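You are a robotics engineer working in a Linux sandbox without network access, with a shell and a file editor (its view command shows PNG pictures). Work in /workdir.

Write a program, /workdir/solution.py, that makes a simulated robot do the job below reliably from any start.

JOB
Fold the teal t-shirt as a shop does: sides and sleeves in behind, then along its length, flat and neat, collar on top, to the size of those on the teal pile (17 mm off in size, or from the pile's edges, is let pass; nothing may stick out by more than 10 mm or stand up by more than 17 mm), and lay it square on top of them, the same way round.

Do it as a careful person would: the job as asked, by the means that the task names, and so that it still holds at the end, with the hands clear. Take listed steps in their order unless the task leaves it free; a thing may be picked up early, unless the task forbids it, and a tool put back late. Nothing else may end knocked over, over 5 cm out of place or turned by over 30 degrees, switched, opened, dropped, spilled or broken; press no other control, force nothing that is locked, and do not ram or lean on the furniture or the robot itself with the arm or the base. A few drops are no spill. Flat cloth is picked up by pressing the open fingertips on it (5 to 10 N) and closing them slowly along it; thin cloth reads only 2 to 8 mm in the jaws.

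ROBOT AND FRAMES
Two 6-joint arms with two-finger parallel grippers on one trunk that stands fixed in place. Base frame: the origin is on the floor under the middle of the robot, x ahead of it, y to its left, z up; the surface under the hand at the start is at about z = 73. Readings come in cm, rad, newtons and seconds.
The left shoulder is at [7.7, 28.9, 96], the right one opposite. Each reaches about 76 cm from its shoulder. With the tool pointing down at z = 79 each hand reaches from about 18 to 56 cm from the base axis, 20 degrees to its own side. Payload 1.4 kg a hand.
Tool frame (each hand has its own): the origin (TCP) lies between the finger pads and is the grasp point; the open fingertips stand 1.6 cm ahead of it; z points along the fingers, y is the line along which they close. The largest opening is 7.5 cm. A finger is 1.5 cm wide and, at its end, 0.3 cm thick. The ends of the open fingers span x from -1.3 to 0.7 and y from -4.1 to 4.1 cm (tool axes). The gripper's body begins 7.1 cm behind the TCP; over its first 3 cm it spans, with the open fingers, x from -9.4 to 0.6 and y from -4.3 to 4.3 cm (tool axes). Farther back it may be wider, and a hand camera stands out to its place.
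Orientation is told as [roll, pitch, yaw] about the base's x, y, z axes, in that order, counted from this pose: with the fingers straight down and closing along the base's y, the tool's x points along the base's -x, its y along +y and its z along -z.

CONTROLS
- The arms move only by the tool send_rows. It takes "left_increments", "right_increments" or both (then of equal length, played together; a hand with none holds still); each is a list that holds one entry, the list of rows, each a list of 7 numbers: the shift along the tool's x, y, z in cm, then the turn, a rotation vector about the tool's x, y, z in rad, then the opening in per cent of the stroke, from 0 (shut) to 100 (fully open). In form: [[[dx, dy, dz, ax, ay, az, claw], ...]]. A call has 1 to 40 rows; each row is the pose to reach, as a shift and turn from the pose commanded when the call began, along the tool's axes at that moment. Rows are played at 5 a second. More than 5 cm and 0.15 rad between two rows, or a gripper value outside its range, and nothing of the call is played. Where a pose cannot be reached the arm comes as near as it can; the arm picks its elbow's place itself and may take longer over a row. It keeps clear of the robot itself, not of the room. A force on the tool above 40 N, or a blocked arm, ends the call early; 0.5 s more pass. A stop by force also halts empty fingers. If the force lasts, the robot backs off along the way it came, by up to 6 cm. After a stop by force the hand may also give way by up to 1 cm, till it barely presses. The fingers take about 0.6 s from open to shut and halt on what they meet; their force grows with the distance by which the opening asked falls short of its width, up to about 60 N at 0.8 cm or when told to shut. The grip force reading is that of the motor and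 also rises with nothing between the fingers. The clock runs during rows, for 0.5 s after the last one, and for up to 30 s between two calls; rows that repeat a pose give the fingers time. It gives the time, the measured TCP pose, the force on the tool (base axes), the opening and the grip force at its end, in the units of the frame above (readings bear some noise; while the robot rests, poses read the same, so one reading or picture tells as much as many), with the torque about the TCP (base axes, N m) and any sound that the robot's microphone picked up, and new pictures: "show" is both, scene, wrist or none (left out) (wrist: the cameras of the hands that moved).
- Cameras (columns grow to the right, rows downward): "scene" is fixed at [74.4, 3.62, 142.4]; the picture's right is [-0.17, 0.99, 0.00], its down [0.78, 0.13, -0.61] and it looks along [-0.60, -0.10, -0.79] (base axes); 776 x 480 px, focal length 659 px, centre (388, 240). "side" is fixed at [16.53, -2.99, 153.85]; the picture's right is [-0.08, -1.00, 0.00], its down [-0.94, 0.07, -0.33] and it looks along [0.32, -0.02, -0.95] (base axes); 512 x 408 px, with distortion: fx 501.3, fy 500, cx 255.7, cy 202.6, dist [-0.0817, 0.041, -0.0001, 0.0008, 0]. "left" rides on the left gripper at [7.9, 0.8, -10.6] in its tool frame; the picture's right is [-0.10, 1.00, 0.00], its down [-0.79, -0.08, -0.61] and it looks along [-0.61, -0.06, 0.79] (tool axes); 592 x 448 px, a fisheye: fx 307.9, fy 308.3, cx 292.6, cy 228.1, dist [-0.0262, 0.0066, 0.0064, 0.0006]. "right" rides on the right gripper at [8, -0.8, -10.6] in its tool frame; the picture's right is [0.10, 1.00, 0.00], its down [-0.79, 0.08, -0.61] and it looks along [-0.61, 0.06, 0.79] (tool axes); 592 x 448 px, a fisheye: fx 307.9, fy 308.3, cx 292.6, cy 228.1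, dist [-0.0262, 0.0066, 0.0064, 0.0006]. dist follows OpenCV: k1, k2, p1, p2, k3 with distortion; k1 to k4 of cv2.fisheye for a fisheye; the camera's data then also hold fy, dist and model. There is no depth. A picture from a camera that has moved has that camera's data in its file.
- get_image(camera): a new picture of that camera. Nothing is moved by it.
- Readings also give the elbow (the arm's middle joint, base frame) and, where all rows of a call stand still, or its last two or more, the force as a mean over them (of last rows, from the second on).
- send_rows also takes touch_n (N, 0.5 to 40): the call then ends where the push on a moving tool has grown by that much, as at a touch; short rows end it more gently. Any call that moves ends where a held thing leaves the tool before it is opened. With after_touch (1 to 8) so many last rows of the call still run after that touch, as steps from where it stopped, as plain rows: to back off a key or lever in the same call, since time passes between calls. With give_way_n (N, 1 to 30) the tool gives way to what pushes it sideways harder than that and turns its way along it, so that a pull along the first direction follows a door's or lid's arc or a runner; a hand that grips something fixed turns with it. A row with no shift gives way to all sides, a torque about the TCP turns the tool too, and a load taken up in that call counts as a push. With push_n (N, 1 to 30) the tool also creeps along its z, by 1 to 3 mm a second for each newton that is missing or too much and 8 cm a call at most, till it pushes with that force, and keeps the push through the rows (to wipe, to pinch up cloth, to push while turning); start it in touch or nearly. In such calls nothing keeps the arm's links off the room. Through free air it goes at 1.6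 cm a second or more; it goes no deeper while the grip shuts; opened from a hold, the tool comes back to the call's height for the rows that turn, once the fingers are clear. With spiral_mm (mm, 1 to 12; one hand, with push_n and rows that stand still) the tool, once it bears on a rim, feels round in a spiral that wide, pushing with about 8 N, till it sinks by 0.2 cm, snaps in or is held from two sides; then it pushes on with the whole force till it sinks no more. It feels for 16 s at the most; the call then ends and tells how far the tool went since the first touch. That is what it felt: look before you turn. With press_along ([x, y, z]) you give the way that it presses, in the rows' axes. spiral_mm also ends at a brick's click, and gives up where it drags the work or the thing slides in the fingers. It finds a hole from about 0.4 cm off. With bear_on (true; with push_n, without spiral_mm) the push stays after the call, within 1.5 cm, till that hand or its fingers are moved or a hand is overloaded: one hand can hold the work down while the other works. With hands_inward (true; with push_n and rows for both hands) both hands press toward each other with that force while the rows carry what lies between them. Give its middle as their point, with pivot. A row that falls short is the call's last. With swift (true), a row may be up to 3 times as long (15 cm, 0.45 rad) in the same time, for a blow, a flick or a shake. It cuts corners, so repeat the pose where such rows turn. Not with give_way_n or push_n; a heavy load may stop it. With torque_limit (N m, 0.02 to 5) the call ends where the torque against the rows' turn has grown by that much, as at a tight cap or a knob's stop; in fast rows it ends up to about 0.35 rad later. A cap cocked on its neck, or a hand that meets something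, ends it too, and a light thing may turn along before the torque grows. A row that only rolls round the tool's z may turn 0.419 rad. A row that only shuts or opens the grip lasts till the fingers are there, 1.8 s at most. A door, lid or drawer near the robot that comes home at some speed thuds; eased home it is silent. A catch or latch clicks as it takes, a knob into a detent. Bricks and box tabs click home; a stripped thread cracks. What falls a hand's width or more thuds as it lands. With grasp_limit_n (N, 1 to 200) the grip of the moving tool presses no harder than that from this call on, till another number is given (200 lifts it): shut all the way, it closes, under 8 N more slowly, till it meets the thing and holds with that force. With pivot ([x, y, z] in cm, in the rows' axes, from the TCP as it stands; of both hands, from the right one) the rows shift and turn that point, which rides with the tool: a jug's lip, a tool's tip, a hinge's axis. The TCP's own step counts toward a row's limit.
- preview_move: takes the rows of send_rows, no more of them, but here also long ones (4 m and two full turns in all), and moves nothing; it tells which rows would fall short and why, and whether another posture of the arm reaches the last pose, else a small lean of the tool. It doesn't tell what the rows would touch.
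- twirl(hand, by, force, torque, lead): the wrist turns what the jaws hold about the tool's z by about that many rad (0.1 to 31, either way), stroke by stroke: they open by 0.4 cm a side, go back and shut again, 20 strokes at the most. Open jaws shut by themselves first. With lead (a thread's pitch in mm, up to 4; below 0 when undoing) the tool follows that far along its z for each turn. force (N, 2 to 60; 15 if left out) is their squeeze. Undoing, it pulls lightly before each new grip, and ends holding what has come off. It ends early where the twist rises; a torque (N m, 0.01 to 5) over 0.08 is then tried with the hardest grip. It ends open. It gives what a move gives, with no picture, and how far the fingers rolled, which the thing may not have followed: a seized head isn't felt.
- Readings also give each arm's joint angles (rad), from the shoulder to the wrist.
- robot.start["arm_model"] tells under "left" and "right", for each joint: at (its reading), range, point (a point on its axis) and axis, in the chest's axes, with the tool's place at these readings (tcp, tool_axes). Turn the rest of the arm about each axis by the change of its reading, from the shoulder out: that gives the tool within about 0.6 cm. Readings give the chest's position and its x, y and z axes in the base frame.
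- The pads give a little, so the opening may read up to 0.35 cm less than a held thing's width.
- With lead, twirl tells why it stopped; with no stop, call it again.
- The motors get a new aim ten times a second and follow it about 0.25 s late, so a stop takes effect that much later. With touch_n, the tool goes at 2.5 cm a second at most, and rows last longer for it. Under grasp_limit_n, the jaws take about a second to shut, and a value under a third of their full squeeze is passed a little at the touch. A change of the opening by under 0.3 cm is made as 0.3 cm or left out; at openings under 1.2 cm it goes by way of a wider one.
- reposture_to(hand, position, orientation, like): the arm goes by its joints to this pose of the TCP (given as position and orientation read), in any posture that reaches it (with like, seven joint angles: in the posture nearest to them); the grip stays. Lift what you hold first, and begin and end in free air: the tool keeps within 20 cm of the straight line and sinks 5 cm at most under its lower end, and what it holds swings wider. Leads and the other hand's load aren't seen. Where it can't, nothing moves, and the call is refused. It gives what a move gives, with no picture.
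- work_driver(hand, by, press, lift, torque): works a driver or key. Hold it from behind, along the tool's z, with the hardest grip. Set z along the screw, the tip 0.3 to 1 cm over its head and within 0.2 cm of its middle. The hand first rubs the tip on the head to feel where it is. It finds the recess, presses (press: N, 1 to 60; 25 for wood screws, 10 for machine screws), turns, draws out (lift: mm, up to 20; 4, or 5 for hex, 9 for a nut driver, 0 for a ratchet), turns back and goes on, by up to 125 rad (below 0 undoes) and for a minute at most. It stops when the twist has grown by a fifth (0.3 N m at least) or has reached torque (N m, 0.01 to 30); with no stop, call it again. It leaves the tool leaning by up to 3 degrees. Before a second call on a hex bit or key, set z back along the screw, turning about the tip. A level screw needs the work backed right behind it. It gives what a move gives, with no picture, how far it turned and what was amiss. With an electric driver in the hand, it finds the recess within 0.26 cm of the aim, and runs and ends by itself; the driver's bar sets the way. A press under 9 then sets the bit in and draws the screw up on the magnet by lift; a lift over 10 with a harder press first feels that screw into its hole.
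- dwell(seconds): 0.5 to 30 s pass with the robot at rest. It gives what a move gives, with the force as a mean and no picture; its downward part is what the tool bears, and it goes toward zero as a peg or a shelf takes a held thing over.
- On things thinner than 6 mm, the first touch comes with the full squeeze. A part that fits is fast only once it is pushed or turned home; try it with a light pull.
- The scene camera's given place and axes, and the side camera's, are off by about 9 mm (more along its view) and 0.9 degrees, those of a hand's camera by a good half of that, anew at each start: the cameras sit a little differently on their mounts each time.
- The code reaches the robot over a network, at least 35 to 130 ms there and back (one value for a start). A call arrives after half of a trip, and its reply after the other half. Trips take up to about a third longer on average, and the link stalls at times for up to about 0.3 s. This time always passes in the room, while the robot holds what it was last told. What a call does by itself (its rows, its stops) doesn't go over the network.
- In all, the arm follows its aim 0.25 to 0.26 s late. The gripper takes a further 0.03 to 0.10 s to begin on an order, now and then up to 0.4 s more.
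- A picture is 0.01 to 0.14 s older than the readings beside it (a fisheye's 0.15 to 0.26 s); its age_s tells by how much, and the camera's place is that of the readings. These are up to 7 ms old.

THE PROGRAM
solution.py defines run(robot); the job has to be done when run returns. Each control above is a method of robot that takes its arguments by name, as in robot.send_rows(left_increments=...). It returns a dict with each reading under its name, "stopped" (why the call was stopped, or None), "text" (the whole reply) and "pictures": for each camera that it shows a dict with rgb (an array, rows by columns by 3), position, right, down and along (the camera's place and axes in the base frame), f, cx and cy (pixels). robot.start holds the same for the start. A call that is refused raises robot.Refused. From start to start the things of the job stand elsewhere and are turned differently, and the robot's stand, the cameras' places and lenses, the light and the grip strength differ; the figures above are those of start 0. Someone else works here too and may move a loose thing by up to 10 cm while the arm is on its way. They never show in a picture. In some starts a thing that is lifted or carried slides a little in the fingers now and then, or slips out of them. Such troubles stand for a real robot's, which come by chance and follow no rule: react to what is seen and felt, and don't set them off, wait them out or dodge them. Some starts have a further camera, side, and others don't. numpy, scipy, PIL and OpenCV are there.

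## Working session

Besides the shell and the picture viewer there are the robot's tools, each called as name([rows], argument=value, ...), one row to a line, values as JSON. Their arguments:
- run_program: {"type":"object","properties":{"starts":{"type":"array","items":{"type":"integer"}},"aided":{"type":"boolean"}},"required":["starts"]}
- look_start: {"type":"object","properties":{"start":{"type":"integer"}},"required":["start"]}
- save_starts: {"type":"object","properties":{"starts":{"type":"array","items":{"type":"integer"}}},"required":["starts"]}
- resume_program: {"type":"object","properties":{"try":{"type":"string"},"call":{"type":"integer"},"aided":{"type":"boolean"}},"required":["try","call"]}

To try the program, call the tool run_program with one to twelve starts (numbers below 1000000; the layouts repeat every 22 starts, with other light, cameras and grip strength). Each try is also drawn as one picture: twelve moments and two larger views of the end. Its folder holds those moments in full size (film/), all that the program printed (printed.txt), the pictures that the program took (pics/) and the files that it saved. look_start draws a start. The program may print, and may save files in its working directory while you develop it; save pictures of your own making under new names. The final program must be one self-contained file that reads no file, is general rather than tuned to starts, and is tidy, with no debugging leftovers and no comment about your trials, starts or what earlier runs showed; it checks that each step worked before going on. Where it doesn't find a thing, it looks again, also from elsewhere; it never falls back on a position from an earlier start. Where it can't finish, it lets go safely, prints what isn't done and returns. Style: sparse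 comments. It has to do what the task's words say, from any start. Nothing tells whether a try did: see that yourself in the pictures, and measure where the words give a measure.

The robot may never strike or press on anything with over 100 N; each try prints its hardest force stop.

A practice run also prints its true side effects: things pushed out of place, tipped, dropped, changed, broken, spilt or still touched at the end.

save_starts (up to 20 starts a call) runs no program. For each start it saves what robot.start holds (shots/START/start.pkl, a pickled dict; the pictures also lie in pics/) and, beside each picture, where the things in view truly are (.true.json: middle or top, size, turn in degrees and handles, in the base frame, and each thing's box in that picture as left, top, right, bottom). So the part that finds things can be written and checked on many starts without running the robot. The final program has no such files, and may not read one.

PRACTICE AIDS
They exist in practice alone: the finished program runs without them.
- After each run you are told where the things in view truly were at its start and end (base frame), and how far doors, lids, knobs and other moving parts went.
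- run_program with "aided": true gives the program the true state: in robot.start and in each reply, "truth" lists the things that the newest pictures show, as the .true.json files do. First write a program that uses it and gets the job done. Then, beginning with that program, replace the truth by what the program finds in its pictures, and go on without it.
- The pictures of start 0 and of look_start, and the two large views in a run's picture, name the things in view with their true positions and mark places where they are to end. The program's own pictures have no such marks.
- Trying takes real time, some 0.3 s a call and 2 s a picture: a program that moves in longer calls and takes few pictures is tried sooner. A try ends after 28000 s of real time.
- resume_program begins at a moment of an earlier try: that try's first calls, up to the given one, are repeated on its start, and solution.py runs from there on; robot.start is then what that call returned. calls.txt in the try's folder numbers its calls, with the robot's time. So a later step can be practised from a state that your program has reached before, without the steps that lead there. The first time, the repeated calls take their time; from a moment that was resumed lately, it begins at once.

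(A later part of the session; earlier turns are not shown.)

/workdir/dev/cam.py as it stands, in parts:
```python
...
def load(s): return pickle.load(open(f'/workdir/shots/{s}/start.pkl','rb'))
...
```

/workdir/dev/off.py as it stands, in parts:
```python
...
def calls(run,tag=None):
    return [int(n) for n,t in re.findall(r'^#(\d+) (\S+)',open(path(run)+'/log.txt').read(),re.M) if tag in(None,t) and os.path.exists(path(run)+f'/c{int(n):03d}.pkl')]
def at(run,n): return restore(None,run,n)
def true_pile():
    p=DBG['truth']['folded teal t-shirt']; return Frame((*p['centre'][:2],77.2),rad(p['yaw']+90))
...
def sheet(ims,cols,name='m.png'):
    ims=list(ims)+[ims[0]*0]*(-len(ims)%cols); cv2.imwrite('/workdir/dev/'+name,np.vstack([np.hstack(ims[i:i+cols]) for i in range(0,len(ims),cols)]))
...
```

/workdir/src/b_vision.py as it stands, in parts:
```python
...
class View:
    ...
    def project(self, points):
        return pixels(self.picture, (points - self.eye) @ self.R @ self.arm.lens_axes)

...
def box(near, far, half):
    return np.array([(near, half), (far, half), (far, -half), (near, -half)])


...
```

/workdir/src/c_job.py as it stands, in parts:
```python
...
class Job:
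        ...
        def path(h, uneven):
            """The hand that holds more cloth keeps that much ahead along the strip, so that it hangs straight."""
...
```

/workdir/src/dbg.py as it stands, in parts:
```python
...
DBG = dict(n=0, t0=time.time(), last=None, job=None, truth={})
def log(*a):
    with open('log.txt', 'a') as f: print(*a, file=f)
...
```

View /workdir/dev/m1.png

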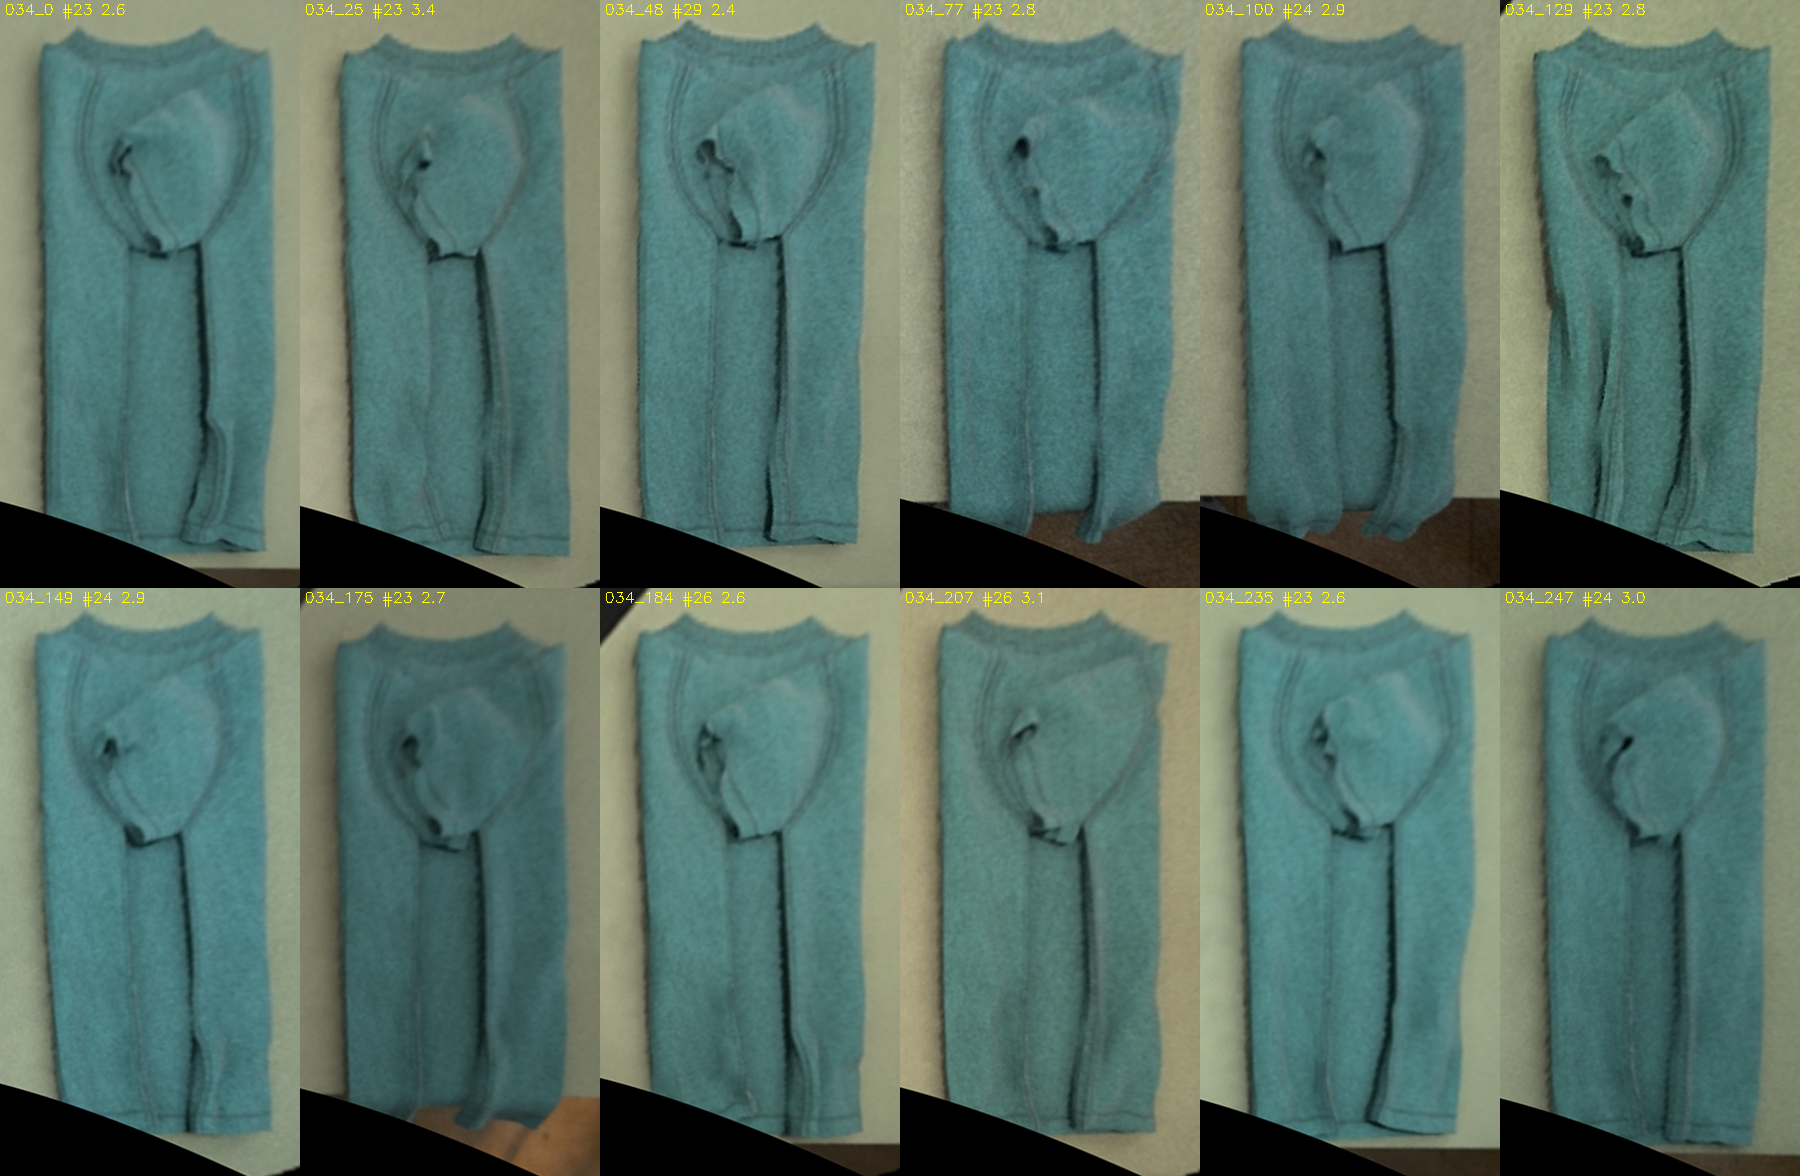

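View /workdir/dev/m.png

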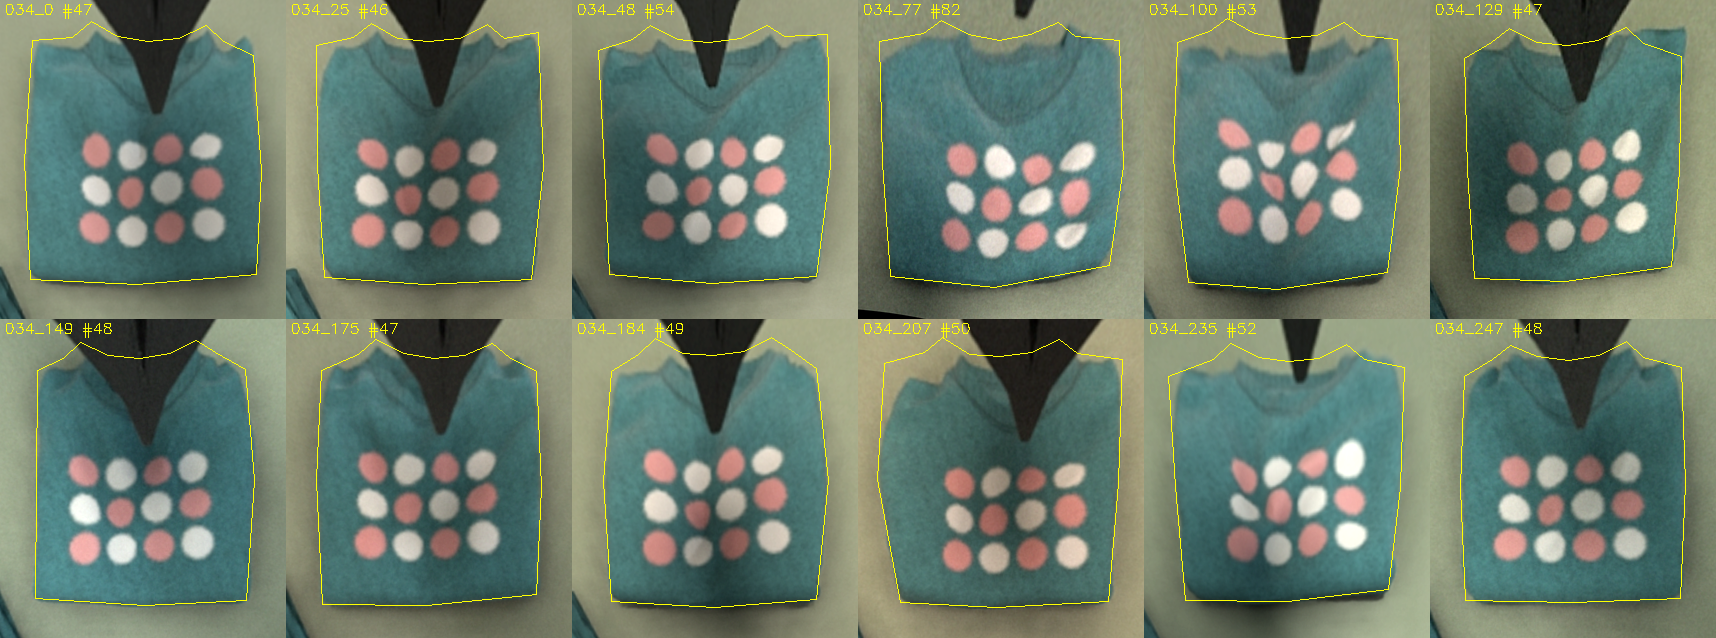

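```bash
cd /workdir; for d in runs/0[1-3]*; do grep -H -e 'left the tool' $d/log.txt 2>/dev/null | grep -v -e ' pinch ' -e ' scoop ' | cut -c1-170; done | head -40; echo; grep -H SETBACK runs/0[1-3]*/log.txt | cut -c1-150 | head -60; ls runs | cut -c1-3 | uniq -c | tr '\n' ' '
```

```text
runs/010_start25/log.txt:#12 close t=38.9 real=417 stopped in row 8 (right hand): the held thing left the tool; the commanded pose is now the measured one
runs/010_start25/log.txt:#19 close t=69.2 real=905 stopped in row 8 (left hand): the held thing left the tool; the commanded pose is now the measured one
runs/010_start25/log.txt:#26 close t=94.9 real=1366 stopped in row 7 (left hand): the held thing left the tool; the commanded pose is now the measured one
runs/010_start25/log.txt:#34 close t=124.4 real=1897 stopped in row 6 (left hand): the held thing left the tool; the commanded pose is now the measured one
runs/010_start43/log.txt:#6 close t=24.7 real=334 stopped in row 7 (right hand): the held thing left the tool; the commanded pose is now the measured one
runs/010_start45/log.txt:#8 over t=25.5 real=327 stopped in row 7 (left hand): the held thing left the tool; the commanded pose is now the measured one
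runs/010_start52/log.txt:#31 close t=110.1 real=1800 stopped in row 7 (left hand): the held thing left the tool; the commanded pose is now the measured one
runs/010_start63/log.txt:#28 close t=92.5 real=1643 stopped in row 7 (left hand): the held thing left the tool; the commanded pose is now the measured one
runs/013_start43/log.txt:#20 close t=79.0 real=89 stopped in row 4 (right hand): the held thing left the tool; the commanded pose is now the measured one
runs/014_start43/log.txt:#20 close t=71.9 real=31 stopped in row 3 (right hand): the held thing left the tool; the commanded pose is now the measured one
runs/017_start43/log.txt:#20 close t=71.6 real=26 stopped in row 3 (left hand): the held thing left the tool; the commanded pose is now the measured one
runs/017_start43/log.txt:#28 close t=103.3 real=163 stopped in row 8 (left hand): the held thing left the tool; the commanded pose is now the measured one

runs/021_start72/log.txt:SETBACK Setback('stopped in row 2 (right hand): the force on the tool passed its limit at 40 N (the readings are from after t
runs/021_start76/log.txt:SETBACK Setback('a pose was out of reach')
runs/021_start76/log.txt:SETBACK Setback('a pose was out of reach')
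runs/021_start76/log.txt:SETBACK Setback('a pose was out of reach')
runs/021_start76/log.txt:SETBACK Setback('the shirt is not where it was')
runs/025_start0/log.txt:SETBACK Setback('the folded shirt is not beside the pile')
runs/025_start0/log.txt:SETBACK Setback('the folded shirt is not beside the pile')
runs/025_start0/log.txt:SETBACK Setback('the folded shirt is not beside the pile')
runs/025_start0/log.txt:SETBACK Setback('the folded shirt is not beside the pile')
runs/025_start100/log.txt:SETBACK Setback('the pile is not where it was')
runs/025_start100/log.txt:SETBACK Setback('the pile is not where it was')
runs/025_start100/log.txt:SETBACK Setback('the pile is not where it was')
runs/025_start100/log.txt:SETBACK Setback('the pile is not where it was')
runs/025_start129/log.txt:SETBACK Setback('the folded shirt is not beside the pile')
runs/025_start149/log.txt:SETBACK Setback('the pile is not where it was')
runs/025_start149/log.txt:SETBACK Setback('the pile is not where it was')
runs/025_start149/log.txt:SETBACK Setback('the pile is not where it was')
runs/025_start149/log.txt:SETBACK Setback('the pile is not where it was')
runs/025_start175/log.txt:SETBACK Setback('stopped in row 7 (left hand): the force on the tool passed its limit at 40 N (the readings are from after t
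runs/025_start175/log.txt:SETBACK Setback('the folded shirt is not beside the pile')
runs/025_start184/log.txt:SETBACK Setback('stopped in row 7 (right hand): the force on the tool passed its limit at 40 N (the readings are from after 
runs/025_start184/log.txt:SETBACK Setback('the pile is not where it was')
runs/025_start184/log.txt:SETBACK Setback('the pile is not where it was')
runs/025_start184/log.txt:SETBACK Setback('the pile is not where it was')
runs/025_start207/log.txt:SETBACK Setback('stopped in row 7 (left hand): the force on the tool passed its limit at 40 N (the readings are from after t
runs/025_start207/log.txt:SETBACK Setback('the pile is not where it was')
runs/025_start207/log.txt:SETBACK Setback('the pile is not where it was')
runs/025_start207/log.txt:SETBACK Setback('the pile is not where it was')
runs/025_start235/log.txt:SETBACK Setback('the pile is not where it was')
runs/025_start235/log.txt:SETBACK Setback('the pile is not where it was')
runs/025_start235/log.txt:SETBACK Setback('the pile is not where it was')
runs/025_start235/log.txt:SETBACK Setback('the pile is not where it was')
runs/025_start247/log.txt:SETBACK Setback('the folded shirt is not beside the pile')
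runs/025_start25/log.txt:SETBACK Setback('the pile is not where it was')
runs/025_start25/log.txt:SETBACK Setback('the pile is not where it was')
runs/025_start25/log.txt:SETBACK Setback('the pile is not where it was')
runs/025_start25/log.txt:SETBACK Setback('the pile is not where it was')
runs/025_start48/log.txt:SETBACK Setback('the pile is not where it was')
runs/025_start48/log.txt:SETBACK Setback('the pile is not where it was')
runs/025_start48/log.txt:SETBACK Setback('the pile is not where it was')
runs/025_start48/log.txt:SETBACK Setback('the pile is not where it was')
runs/025_start77/log.txt:SETBACK Setback('the pile is not where it was')
runs/025_start77/log.txt:SETBACK Setback('the pile is not where it was')
runs/025_start77/log.txt:SETBACK Setback('the pile is not where it was')
runs/025_start77/log.txt:SETBACK Setback('the pile is not where it was')
runs/030_start129/log.txt:SETBACK Setback('stopped in row 11 (left hand): the force on the tool passed its limit at 40 N (the readings are from after 
runs/030_start129/log.txt:SETBACK Setback('stopped in row 14 (left hand): the force on the tool passed its limit at 40 N (the readings are from after 
runs/030_start129/log.txt:SETBACK Setback('stopped in row 12 (left hand): the force on the tool passed its limit at 40 N (the readings are from after 
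runs/030_start129/log.txt:SETBACK Setback('stopped in row 15 (left hand): the force on the tool passed its limit at 40 N (the readings are from after 
runs/030_start184/log.txt:SETBACK Setback('stopped in row 15 (left hand): the force on the tool passed its limit at 40 N (the readings are from after 
runs/030_start184/log.txt:SETBACK Setback('stopped in row 15 (left hand): the force on the tool passed its limit at 40 N (the readings are from after 
runs/030_start235/log.txt:SETBACK Setback('stopped in row 6 (left hand): the arm was blocked; the commanded pose is now the measured one')
runs/030_start48/log.txt:SETBACK Setback('stopped in row 15 (left hand): the force on the tool passed its limit at 40 N (the readings are from after t
runs/030_start77/log.txt:SETBACK Setback('the cloth is not in the fingers')
runs/034_start129/log.txt:SETBACK Setback('the cloth is not in the fingers')
runs/034_start77/log.txt:SETBACK Setback('the folded shirt is not beside the pile')
runs/034_start77/log.txt:SETBACK Setback('stopped in row 40 (left hand): the force on the tool passed its limit at 40 N (the readings are from after t
runs/034_start77/log.txt:SETBACK Setback('stopped in row 7 (left hand): the force on the tool passed its limit at 40 N (the readings are from after th
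      1 003       4 004       8 005       6 006      12 007       4 008       8 009      12 010       1 011       1 012       1 013       1 014       1 015       1 016       1 017       1 018       1 019      12 020      12 021       1 022      12 023      12 024      12 025      12 026       1 027       1 028       1 029      12 030      12 031       1 032       1 033      12 034 
```

```bash
cd /workdir; grep -e '^#' -e '^    T' -e misfit runs/034_start48/log.txt | head -40 | cut -c1-200; tail -5 runs/034_start48/printed.txt; cat runs/034_start48/calls.txt | head -20
```

```text
#1 find_pile t=2.1 real=4  
    T [[17.3, -2.2, 73.2], [24.2, 30.3, 73.2], [59.8, 31.6, 73.3], [49.4, -17.8, 73.3]] [63.2, 5.1, 73.2] top 73.8
#2 go_home t=4.7 real=10  
    T [[17.3, -2.2, 73.2], [24.2, 30.3, 73.2], [59.8, 31.6, 73.3], [49.4, -17.8, 73.3]] [63.2, 5.1, 73.2] top 73.8
      misfit 0.0
#3 drag t=8.5 real=14  
#4 drag t=13.0 real=69  
#5 go_home t=16.3 real=92  
    T [[26.5, -17.4, 73.2], [22.9, 13.1, 73.2], [56.5, 26.0, 73.2], [60.9, -24.3, 73.2]] [67.5, 1.6, 73.2] top 75.0
      misfit 0.0
#6 drag t=20.0 real=99  
#7 drag t=22.5 real=125  
#8 go_home t=25.6 real=142  
    T [[26.3, -17.3, 73.2], [25.1, 16.0, 73.2], [59.6, 25.3, 73.2], [59.6, -25.1, 73.1]] [68.4, 0.1, 73.2] top 73.8
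      misfit 0.0
#9 drag t=29.2 real=146  
#10 drag t=31.4 real=165  
#11 go_home t=34.5 real=180  
    T [[26.1, -16.3, 73.2], [26.4, 17.0, 73.2], [60.4, 25.1, 73.2], [59.9, -25.3, 73.1]] [68.9, -0.2, 73.2] top 73.8
      misfit 0.0
#12 fold_side t=39.2 real=186  
    T [[26.1, -16.3, 73.2], [26.4, 17.0, 73.2], [60.4, 25.1, 73.2], [59.9, -25.3, 73.1]] [68.9, -0.2, 73.2] top 73.8
#13 pinch t=42.3 real=207  
#14 pinch t=61.5 real=401  
#15 pinch t=63.2 real=422  
#16 fold_side t=67.1 real=464  
#17 fold_side t=69.2 real=484  
#18 go_home t=72.2 real=490  
    T [[25.5, -15.8, 73.2], [25.9, 3.5, 74.8], [59.4, -3.3, 75.7], [59.8, -24.4, 73.2]] [68.4, 0.9, 73.2] top 75.8
      misfit 0.0
#19 fold_side t=76.3 real=497  
    T [[25.5, -15.8, 73.2], [25.9, 3.5, 74.8], [59.4, -3.3, 75.7], [59.8, -24.4, 73.2]] [68.4, 0.9, 73.2] top 75.8
#20 pinch t=79.2 real=526  
#21 pinch t=88.7 real=667  
#22 pinch t=90.5 real=693  
#23 fold_side t=94.4 real=746  
#24 fold_side t=96.4 real=775  
#25 go_home t=99.5 real=782  
    T [[25.7, -1.8, 75.2], [25.6, 3.2, 74.6], [59.3, -2.0, 74.7], [59.4, 4.3, 75.3]] [67.9, 0.0, 73.2] top 75.4
      misfit 0.0
1 2.1 s send_rows
2 4.7 s send_rows
3 8.5 s send_rows
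4 13.0 s send_rows
5 16.3 s send_rows
6 20.0 s send_rows
7 22.5 s send_rows
8 25.6 s send_rows
9 29.2 s send_rows
10 31.4 s send_rows
11 34.5 s send_rows
12 39.2 s send_rows
13 42.3 s send_rows
14 61.5 s send_rows
15 63.2 s send_rows
16 67.1 s send_rows
17 69.2 s send_rows
18 72.2 s send_rows
19 76.3 s send_rows
20 79.2 s send_rows
```

```bash
cd /workdir; cat > dev/t34.py <<'E'
import glob,pickle,numpy as np,sys
sys.path[:0]=['/workdir']
seen=set()
for d in sorted(glob.glob('/workdir/runs/0[23]*')):
    fs=sorted(glob.glob(d+'/c*.pkl'))
    if len(fs)<4: continue
    P=[]
    for f in fs[:4]+fs[len(fs)//2:len(fs)//2+1]:
        try: t=pickle.load(open(f,'rb')).get('truth',{})
        except Exception as e: continue
        if isinstance(t,dict): P.append({k:np.array(v['centre'][:2]) for k,v in t.items()})
    if len(P)<3: continue
    seen.add(d.split('start')[1])
    for k in P[0]:
        dd=[np.linalg.norm(p[k]-P[0][k]) for p in P if k in p]
        if (k!='teal t-shirt' and max(dd)>0.5) or (k=='teal t-shirt' and dd[1]>0.5): print(d[-14:],k,np.round(dd,1))
print(len(seen))
E
python3 dev/t34.py
```

```text
ns/022_start34 teal t-shirt [ 0.   9.   9.   8.8 11.8]
uns/027_start0 teal t-shirt [ 0.   4.5  8.9 13.  13. ]
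uns/027_start0 folded teal t-shirt [0.  0.  0.  1.7 1.7]
uns/028_start0 teal t-shirt [ 0.   7.3 11.5 13.9 13.9]
uns/029_start0 teal t-shirt [ 0.   4.2  8.3 10.3  8.3]
uns/029_start0 folded teal t-shirt [0.  0.  0.6 0.6 0.6]
41
```

```bash
cd /workdir; grep -n -A3 -e '^#3[0-9] ' -e '^#4[0-4] ' runs/034_start77/log.txt | grep -v -e '^--' | cut -c1-190 | head -70; python3 dev/pp.py 3 592 034_77,034_100,034_25 hover:3/l,hover:4/l,hover:0/l
```

```text
164:#30 fold_length t=106.2 real=936  
165-    l [30.36  5.2  75.15] err [-0.69  0.41 -0.25] [0.7 1.4 0.5] F [0.5, 0.0, 3.0] w 0.19 g 11.6
166-    r [ 33.47 -10.54  75.6 ] err [-0.39 -0.24  0.2 ] [-0.4  1.  -0.4] F [2.7, -0.7, 2.3] w 0.38 g 9.4
167:#31 fold_length t=108.8 real=955  
168-    l [29.64  8.21 79.53] err [ 0.19 -0.13  0.13] [-0.4 -0.6 -0.4] F [-1.3, -2.3, -2.9] w 1.79 g 0.1
169-    r [ 32.62 -13.65  79.53] err [0.29 0.23 0.13] [ 0.6 -0.9  0.3] F [-0.2, 1.7, -4.0] w 1.79 g 0.1
170:#32 go_home t=113.6 real=963  
171-    l [34.73 22.03 98.8 ] err [-0.27  0.03 -0.2 ] [-0.1  1.  -0.2] F [-7.0, 0.9, -5.9] w 0.0 g 40.2
172-    r [ 35.01 -21.85  98.89] err [ 0.01  0.15 -0.11] [0.4 0.2 0.1] F [-6.6, -1.0, -4.0] w 0.0 g 39.7
173-    T [[32.5, -3.5, 74.5], [33.1, 0.9, 74.3], [41.7, -1.3, 74.0], [40.3, -4.2, 73.5]] [30.1, -0.6, 73.2] top 77.3
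181:#33 hover t=116.4 real=967  
182-    l [46.01 45.42 96.92] err [-0.17  0.28 -0.03] [0.3 0.2 0.3] F [-12.0, -5.3, -6.7] w 0.0 g 39.9
183-    T [[32.5, -3.5, 74.5], [33.1, 0.9, 74.3], [41.7, -1.3, 74.0], [40.3, -4.2, 73.5]] [30.1, -0.6, 73.2] top 77.3
184:#34 hover t=118.0 real=970  
185-    l [50.83 37.8  89.91] err [-0.09 -0.33 -0.22] [-0.4  0.1 -0.3] F [-11.7, -1.8, -3.3] w 0.0 g 40.2
186-    T [[32.5, -3.5, 74.5], [33.1, 0.9, 74.3], [41.7, -1.3, 74.0], [40.3, -4.2, 73.5]] [30.1, -0.6, 73.2] top 77.3
187:#35 hover t=119.8 real=973  
188-    l [50.02 51.79 81.89] err [-0.28  0.37 -0.29] [0.1 0.5 0.4] F [-10.0, -5.3, 0.2] w 0.0 g 39.6
189-    T [[32.5, -3.5, 74.5], [33.1, 0.9, 74.3], [41.7, -1.3, 74.0], [40.3, -4.2, 73.5]] [30.1, -0.6, 73.2] top 77.3
190-  FIT survey print [53.48 47.33 77.2 ] 15.8 cpu 0.23
195:#36 survey t=121.3 real=975  
196-    l [52.75 52.86 92.21] err [2.62 1.26 0.32] [ 4.2 -8.7  0. ] F [-3.3, -1.9, -5.1] w 0.0 g 40.5
197:#37 slide t=128.2 real=983  
198-    l [40.96 -2.84 77.29] err [-0.61  0.54 -0.37] [ 1.1  1.2 -0.1] F [0.1, -1.0, 2.3] w 7.14 g 0.2
199-    r [ 29.72 -36.2   95.06] err [-0.28 -0.2   0.06] [-0.6 -0.1 -0.1] F [6.2, -0.8, 2.8] w 0.0 g 40.3
200:#38 slide t=137.0 real=1121  
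201-    l [62.95 12.37 74.26] err [-0.5  -1.2   0.16] [-1.6  1.  -1.8] F [-13.1, 2.3, 6.9] w 7.42 g 0.1
202:#39 slide t=139.7 real=1163  
203-    l [70.03 23.16 75.39] err [ 0.65 -1.73  1.28] [-2.  -4.3 -2. ] F [-0.7, -2.4, 7.3] w 7.42 g 0.1
204:#40 slide t=140.9 real=1178  
205-    l [68.7  24.71 78.94] err [-0.68 -0.19 -1.18] [-0.8 -1.9 -0.9] F [-23.4, 2.6, -6.0] w 7.42 g 0.1
206:#41 hover t=142.9 real=1182  
207-    l [57.18 26.22 91.66] err [-0.28  0.04 -0.01] [0.1 1.3 0.2] F [15.7, -1.6, 3.0] w 0.0 g 36.9
208-    T [[77.1, 21.8, 74.3], [75.7, 17.8, 73.9], [67.7, 22.0, 73.6], [69.6, 24.5, 73.5]] [79.1, 18.7, 73.2] top 77.2
209:#42 hover t=144.7 real=1186  
210-    l [61.94 31.72 80.56] err [0.26 0.14 0.09] [ 0.2 -0.1  0.1] F [-7.5, -1.0, 0.7] w 0.0 g 37.0
211-    T [[77.1, 21.8, 74.3], [75.7, 17.8, 73.9], [67.7, 22.0, 73.6], [69.6, 24.5, 73.5]] [79.1, 18.7, 73.2] top 77.2
212-SETBACK Setback('the folded shirt is not beside the pile')
213:#43 recover t=146.8 real=1188  
214-    l [61.8  31.64 84.44] err [ 0.12  0.06 -0.03] [ 0.  -0.5 -0. ] F [-5.7, -0.5, -4.1] w 2.53 g 0.1
215-    r [ 30.12 -36.14  98.98] err [ 0.12 -0.14 -0.02] [-0.3 -0.4 -0. ] F [-5.6, 0.8, -4.8] w 2.5 g 0.0
216:#44 go_home t=149.6 real=1193  
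217-    l [34.9  22.08 99.27] err [-0.1   0.08  0.27] [-0.4 -0.2 -0.3] F [7.3, -0.1, 3.9] w 0.0 g 39.9
218-    r [ 34.84 -21.78  98.88] err [-0.16  0.22 -0.12] [0.3 0.6 0.4] F [-6.9, -2.8, -4.4] w 0.0 g 40.5
219-    T [[77.1, 21.8, 74.3], [75.7, 17.8, 73.9], [67.7, 22.0, 73.6], [69.6, 24.5, 73.5]] [79.1, 18.7, 73.2] top 77.2
```

View /workdir/dev/m.png

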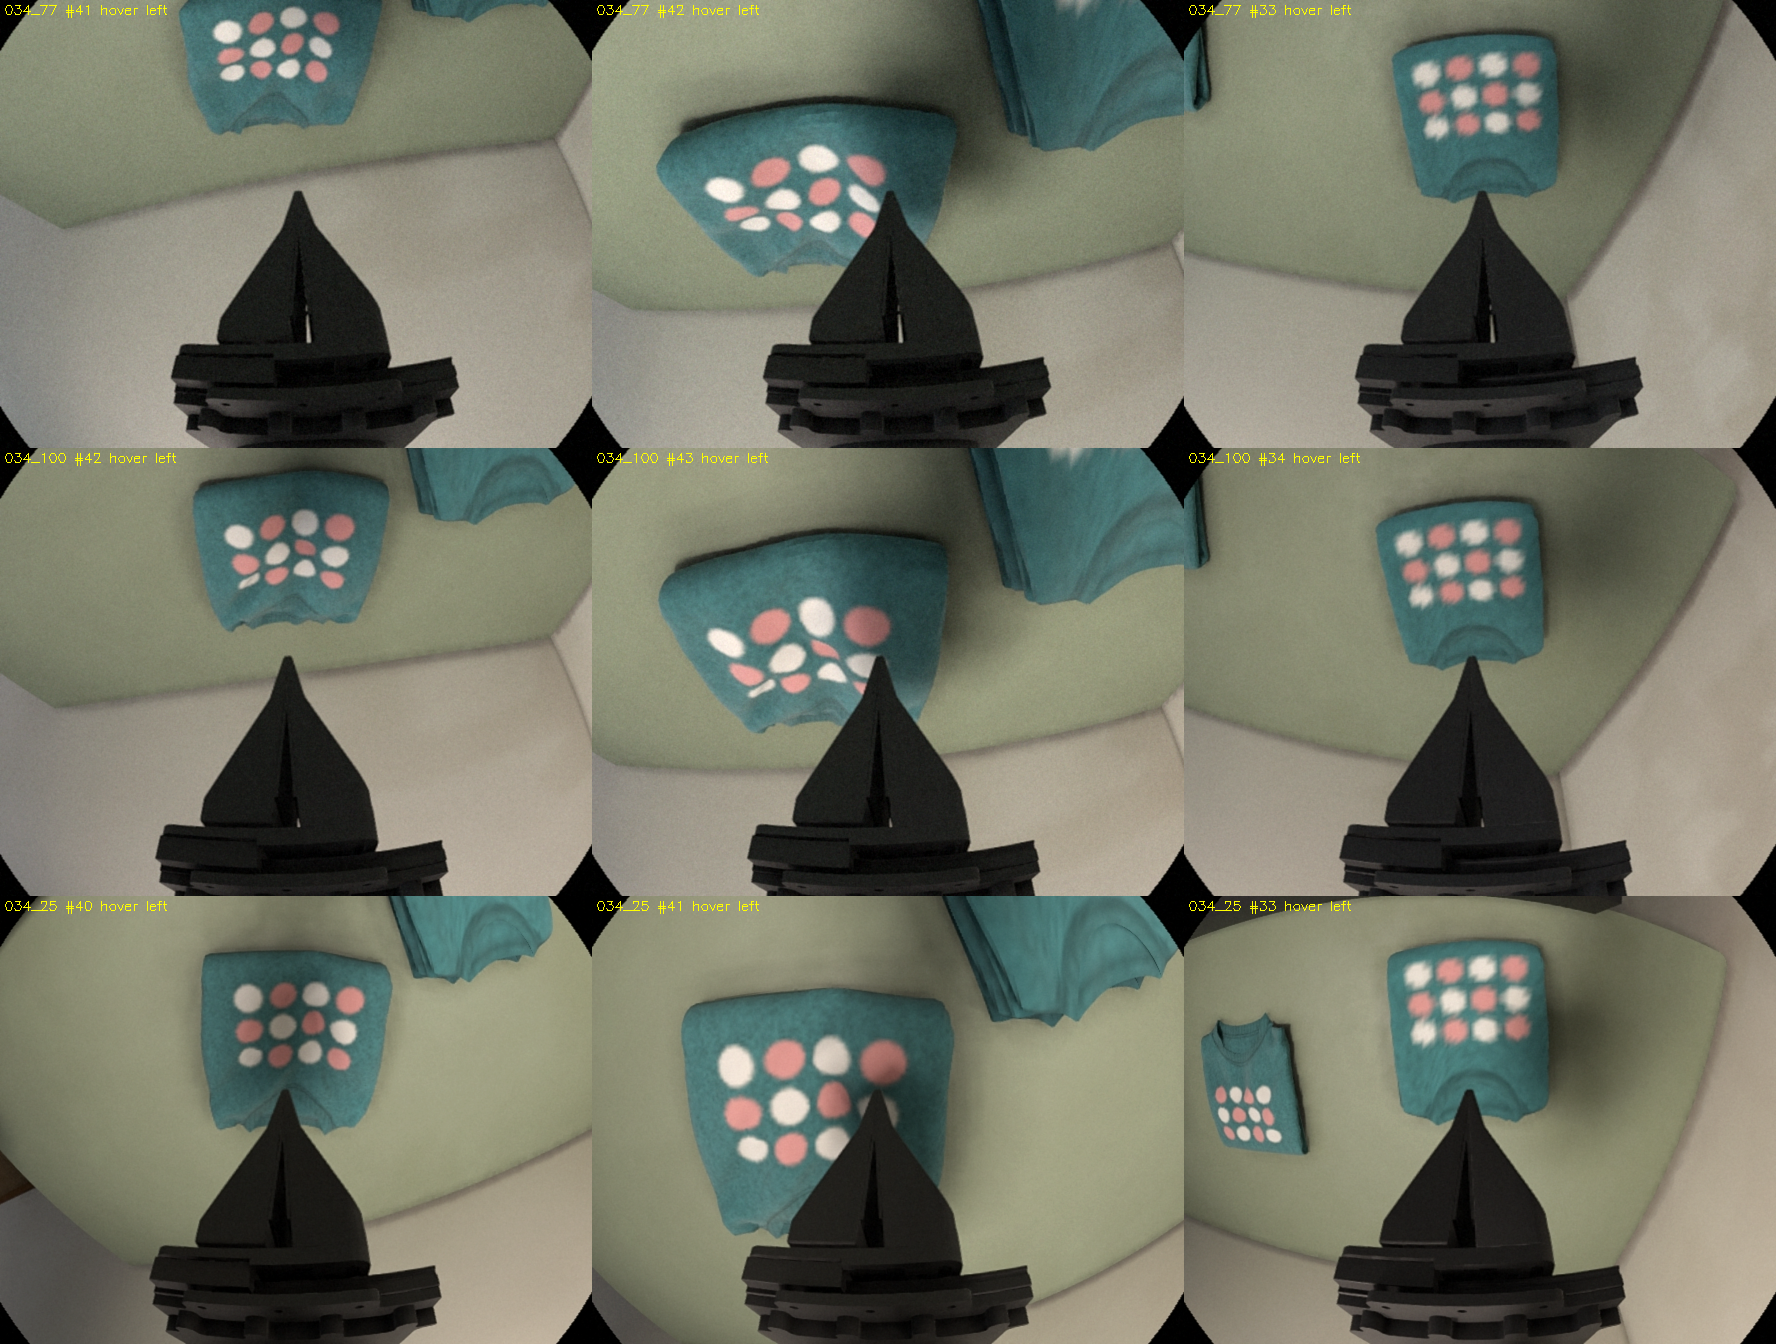

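```bash
cd /workdir; cat > dev/t35.py <<'E'
exec(open('/workdir/dev/off.py').read())
for run,n in (('034_77',41),('034_100',42),('034_25',40)):
    J=at(run,n); v=J.views[0]; t=DBG['truth']['teal t-shirt']
    print(run,'tip',v.tip,'z',v.R[:,2],'x',v.R[:,0],'eye',v.eye,'along',v.R@v.arm.lens_axes[:,2]); print(np.array(t['corners']),v.project(np.array(t['corners'])),v.project(np.array(t['centre'])))
    print(v.picture['position'],v.picture['along'],v.picture['cy'],v.picture['f'],v.picture['rgb'].shape)
E
python3 dev/t35.py
```

```text
034_77 tip [57.18 26.22 91.66] z [ 0.33 -0.06 -0.94] x [-0.93  0.15 -0.34] eye [ 45.89  28.49 100.85] along [ 0.82 -0.19 -0.54]
[[62.4 35.4 74.1]
 [57.  16.8 76.7]
 [75.6 11.  74.7]
 [80.3 28.9 75. ]] [[393.11  75.79]
 [189.23  85.86]
 [218.03 199.71]
 [351.09 198.66]] [287.31 139.36]
[ 45.48  29.15 100.12] [ 0.84 -0.21 -0.5 ] 228.1 307.9 (448, 592, 3)
034_100 tip [56.35 26.26 92.38] z [ 0.38 -0.02 -0.93] x [-0.92  0.08 -0.38] eye [ 44.63  28.11 100.11] along [ 0.85 -0.13 -0.5 ]
[[58.7 36.1 74.1]
 [55.8 18.7 74.1]
 [76.4 15.7 74.8]
 [78.6 32.  74.6]] [[390.21  50.45]
 [199.14  55.04]
 [235.21 193.98]
 [354.79 185.58]] [291.79 124.66]
[ 44.28  27.33 100.81] [ 0.86 -0.1  -0.5 ] 228.1 307.9 (448, 592, 3)
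034_25 tip [39.39  8.33 93.22] z [ 0.    0.01 -1.  ] x [-0.96  0.3  -0.  ] eye [ 32.26  11.47 105.53] along [ 0.57 -0.23 -0.79]
[[39.9 19.9 75.2]
 [32.4  3.9 73.5]
 [51.4 -4.5 74.9]
 [58.  12.  73.6]] [[398.59  71.59]
 [222.47  57.9 ]
 [232.39 228.4 ]
 [368.95 221.07]] [307.37 146.05]
[ 31.71  11.41 105.17] [ 0.59 -0.23 -0.77] 228.1 307.9 (448, 592, 3)
```

```bash
cd /workdir; cat > dev/t35.py <<'E'
exec(open('/workdir/dev/off.py').read())
ims=[]; run='034_77'
for n in calls(run,'hover')[:12]:
    J=at(run,n); v=J.views[0]; t=DBG['truth']['teal t-shirt']; im=v.picture['rgb'][...,::-1].copy(); im=np.clip(im*1.3,0,255).astype(np.uint8)
    P=true_pile()
    for p in np.r_[v.project(np.array(t['corners'])),v.project(P(*box(-11.45,11.45,9.45).T))]: cv2.circle(im,tuple(p.astype(int)),4,(0,0,255),-1)
    cv2.putText(im,f"#{n} age {v.picture.get('age_s')} q {np.degrees(v.q).round()}",(4,440),0,0.5,(0,255,255),1); ims.append(cv2.resize(im,None,fx=.75,fy=.75))
    if n==41: print(DBG['last']['text'])
sheet(ims,4)
E
python3 dev/t35.py
```

```text
t: 142.9
left_position: [56.59, 26.34, 93.28]
left_orientation: [-0.05, -0.382, -0.131]
left_contact_force: [15.7, -1.6, 3.0]
left_mean force: [12.05, -1.69, 2.01]
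left_torque: [0.06, 0.15, 0.14]
left_width: 0.0
left_grip_force: 36.9
left_joint angles: [0.052, 0.798, 0.0, 0.902, 1.065, 1.491, -0.073]
left_elbow: [26.9, 28.89, 114.41]
right_position: [29.72, -35.92, 96.65]
right_orientation: [-0.047, -0.023, 0.01]
right_contact_force: [5.8, 0.2, 1.4]
right_mean force: [5.6, -0.38, 1.82]
right_torque: [-0.09, 0.14, -0.1]
right_width: 0.0
right_grip_force: 40.4
right_joint angles: [-0.183, 0.03, 0.0, 1.845, 1.234, 1.613, -0.194]
right_elbow: [8.79, -30.5, 122.4]
left joints allow a turn about the tool's z of: [1.92, -2.094]
chest position: [0.01, -0.0, 95.98]
chest axes: [[1.0, 0.0, 0.0], [0.0, 1.0, 0.0], [0.0, 0.0, 1.0]]
```

View /workdir/dev/m.png

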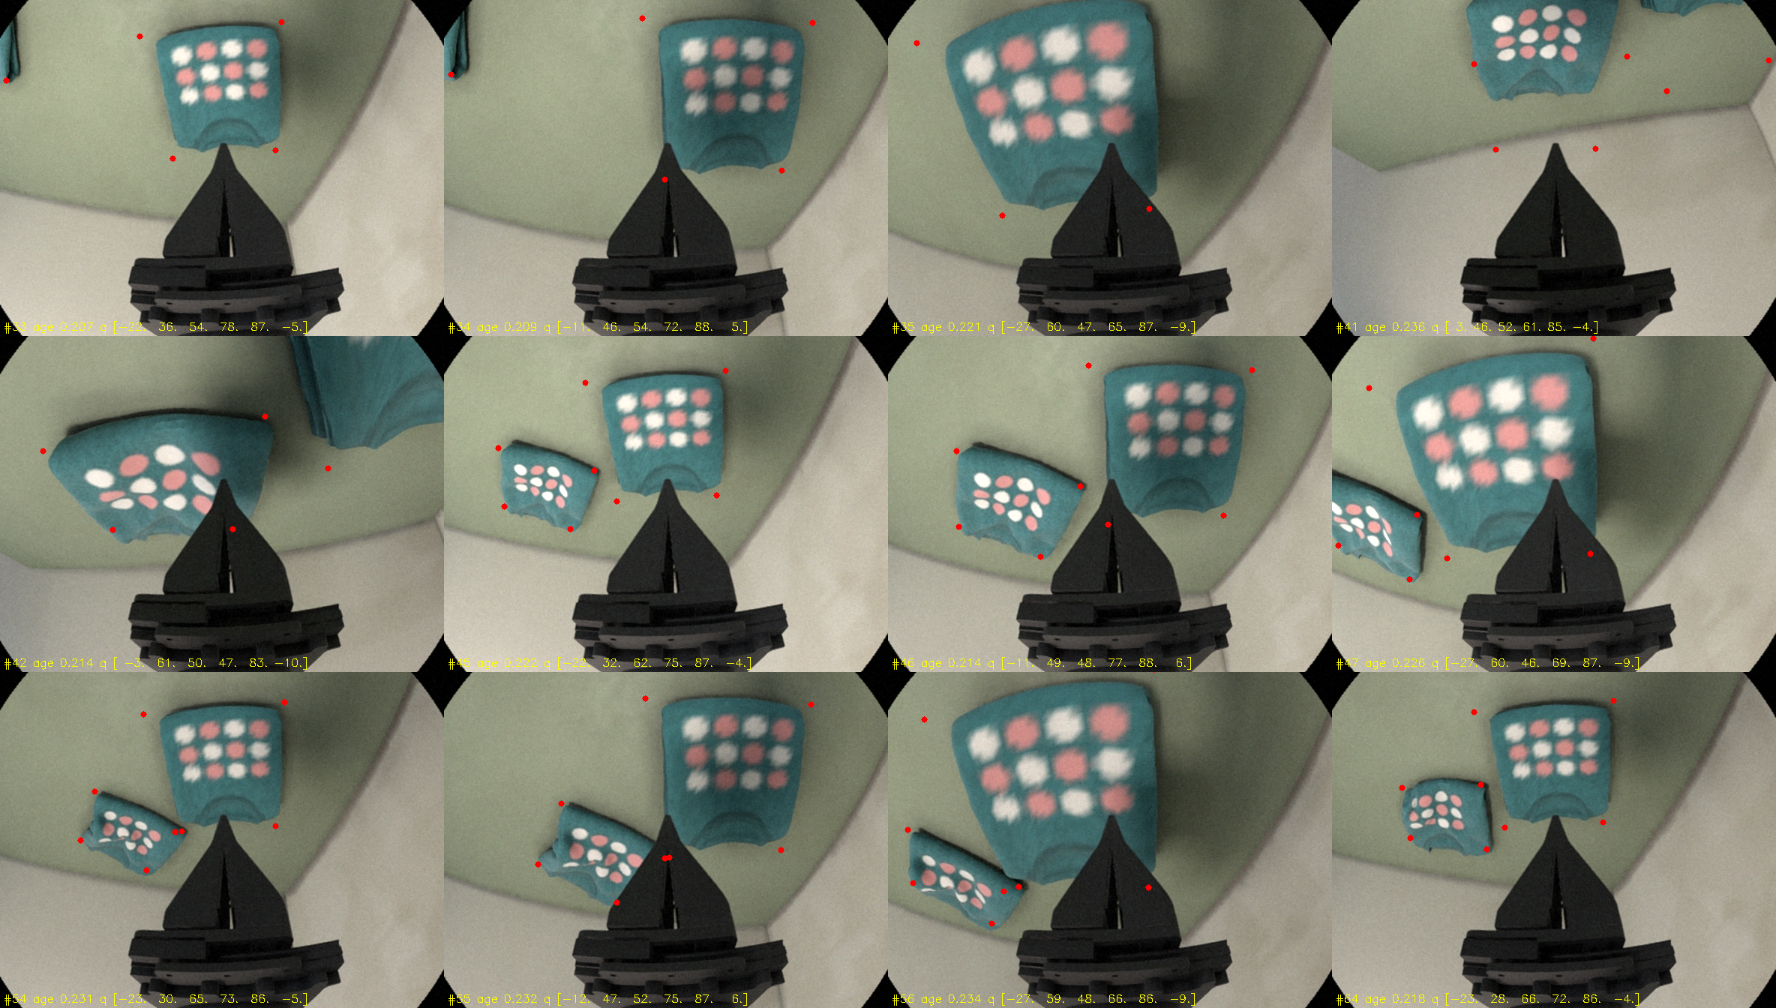

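```bash
cd /workdir; cat > dev/t36.py <<'E'
import re,glob,numpy as np,sys,collections
def nums(s): return np.array([float(x) for x in re.findall(r'-?\d+\.?\d*(?:e-?\d+)?',s)])
S=collections.defaultdict(list)
for d in sorted(sum((glob.glob(f'/workdir/runs/{p}_*') for p in sys.argv[1].split(',')),[])):
    i=0
    for l in open(d+'/log.txt'):
        if l.startswith('  FIT'): tag=' '.join(l.split()[1:3]); i=0
        if l.startswith('      view'):
            x=nums(l); S[tag,i].append((np.linalg.norm(x[:3]),np.linalg.norm(x[3:6]),x[6],d[-12:])); i+=1
for k,v in sorted(S.items()):
    a=np.array([x[:3] for x in v]); print(k,len(v),'shift',np.percentile(a[:,0],[50,100]).round(1),'rot',np.percentile(a[:,1],[50,90,100]).round(1),v[a[:,1].argmax()][3],'agree',np.percentile(a[:,2],[0,10,50]).round(2),v[a[:,2].argmin()][3])
E
python3 dev/t36.py 031,034
```

```text
('aim flat', 0) 24 shift [0.6 0.9] rot [0.5 0.7 0.7] /031_start25 agree [0.96 0.96 0.97] 031_start129
('aim flat', 1) 24 shift [0.5 0.9] rot [0.4 0.5 0.8] 031_start175 agree [0.95 0.95 0.96] 031_start129
('aim flat', 2) 24 shift [0.5 0.8] rot [1.1 1.4 1.5] /031_start77 agree [0.6  0.65 0.77] 031_start100
('aim flat', 3) 24 shift [0.7 1.2] rot [1.2 1.8 2.2] 034_start184 agree [0.64 0.69 0.78] 031_start129
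('aim half', 0) 23 shift [0.4 0.6] rot [0.7 1.  1.1] /031_start48 agree [0.95 0.95 0.96] 031_start129
('aim half', 1) 23 shift [0.4 0.7] rot [0.7 1.  1.1] 031_start149 agree [0.97 0.97 0.98] s/031_start0
('aim half', 2) 23 shift [0.3 0.5] rot [0.8 1.1 1.3] /031_start48 agree [0.62 0.67 0.75] /034_start25
('aim half', 3) 23 shift [0.6 1. ] rot [0.9 1.3 1.6] s/034_start0 agree [0.8  0.84 0.9 ] /034_start25
('aim strip', 0) 23 shift [0.3 0.6] rot [1.  1.5 1.6] 034_start129 agree [0.96 0.97 0.97] 031_start175
('aim strip', 1) 23 shift [0.2 0.3] rot [0.6 0.9 1.1] 031_start207 agree [0.94 0.95 0.97] /031_start48
('aim strip', 2) 23 shift [0.3 0.7] rot [1.6 3.2 3.6] 034_start184 agree [0.62 0.72 0.81] /034_start77
('aim strip', 3) 23 shift [0.3 0.8] rot [1.3 1.9 2.1] 031_start129 agree [0.73 0.79 0.86] 031_start149
('find_pile print', 0) 24 shift [0.4 0.8] rot [1.1 2.6 2.7] 031_start235 agree [0.5  0.83 1.  ] /031_start77
('find_shirt flat', 0) 55 shift [0.3 0.7] rot [0.7 3.9 4.2] s/031_start0 agree [0.95 0.95 0.96] 031_start207
('find_shirt flat', 1) 55 shift [0.3 0.5] rot [0.7 4.  5. ] 031_start184 agree [0.95 0.96 0.97] 031_start129
('find_shirt half', 0) 23 shift [0.2 0.3] rot [0.6 0.8 1. ] 034_start129 agree [0.96 0.96 0.97] 031_start100
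('find_shirt half', 1) 23 shift [0.2 0.4] rot [0.5 0.8 1.1] 031_start207 agree [0.96 0.96 0.98] 031_start175
('find_shirt packet', 0) 26 shift [0.1 0.3] rot [0.9 1.8 2.8] /034_start77 agree [0.   0.92 0.95] /034_start77
('find_shirt packet', 1) 26 shift [0.1 0.2] rot [0.7 1.2 2.7] /034_start77 agree [0.84 0.89 0.93] 031_start129
('find_shirt strip', 0) 46 shift [0.1 0.2] rot [0.6 1.1 1.5] 034_start129 agree [0.96 0.97 0.97] 034_start175
('find_shirt strip', 1) 46 shift [0.1 0.2] rot [0.5 0.8 0.9] 034_start149 agree [0.93 0.96 0.97] 031_start149
('fold_length strip', 0) 23 shift [0.2 0.4] rot [1.6 2.2 2.8] /031_start77 agree [0.77 0.8  0.84] 034_start100
('fold_length strip', 1) 23 shift [0.1 0.3] rot [1.5 2.2 2.8] 034_start129 agree [0.79 0.8  0.83] 034_start184
('look_beside packet', 0) 43 shift [0.2 0.7] rot [0.6 1.3 1.7] 034_start100 agree [0.23 0.88 0.94] 031_start175
('look_beside packet', 1) 43 shift [0.3 1.1] rot [1.3 1.9 2.3] /031_start25 agree [0.54 0.83 0.91] 031_start175
('survey print', 0) 26 shift [0.2 0.5] rot [0.5 1.  1.2] 034_start149 agree [1. 1. 1.] s/031_start0
('survey print', 1) 26 shift [0.2 0.2] rot [1.1 2.1 2.5] 031_start149 agree [0.92 1.   1.  ] 031_start235
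('survey print', 2) 26 shift [0.2 0.3] rot [0.7 1.4 1.5] /031_start25 agree [0.92 0.92 1.  ] 031_start129
('top print', 0) 83 shift [0. 0.] rot [0. 0. 0.] s/031_start0 agree [0.5  0.83 1.  ] /031_start25
```

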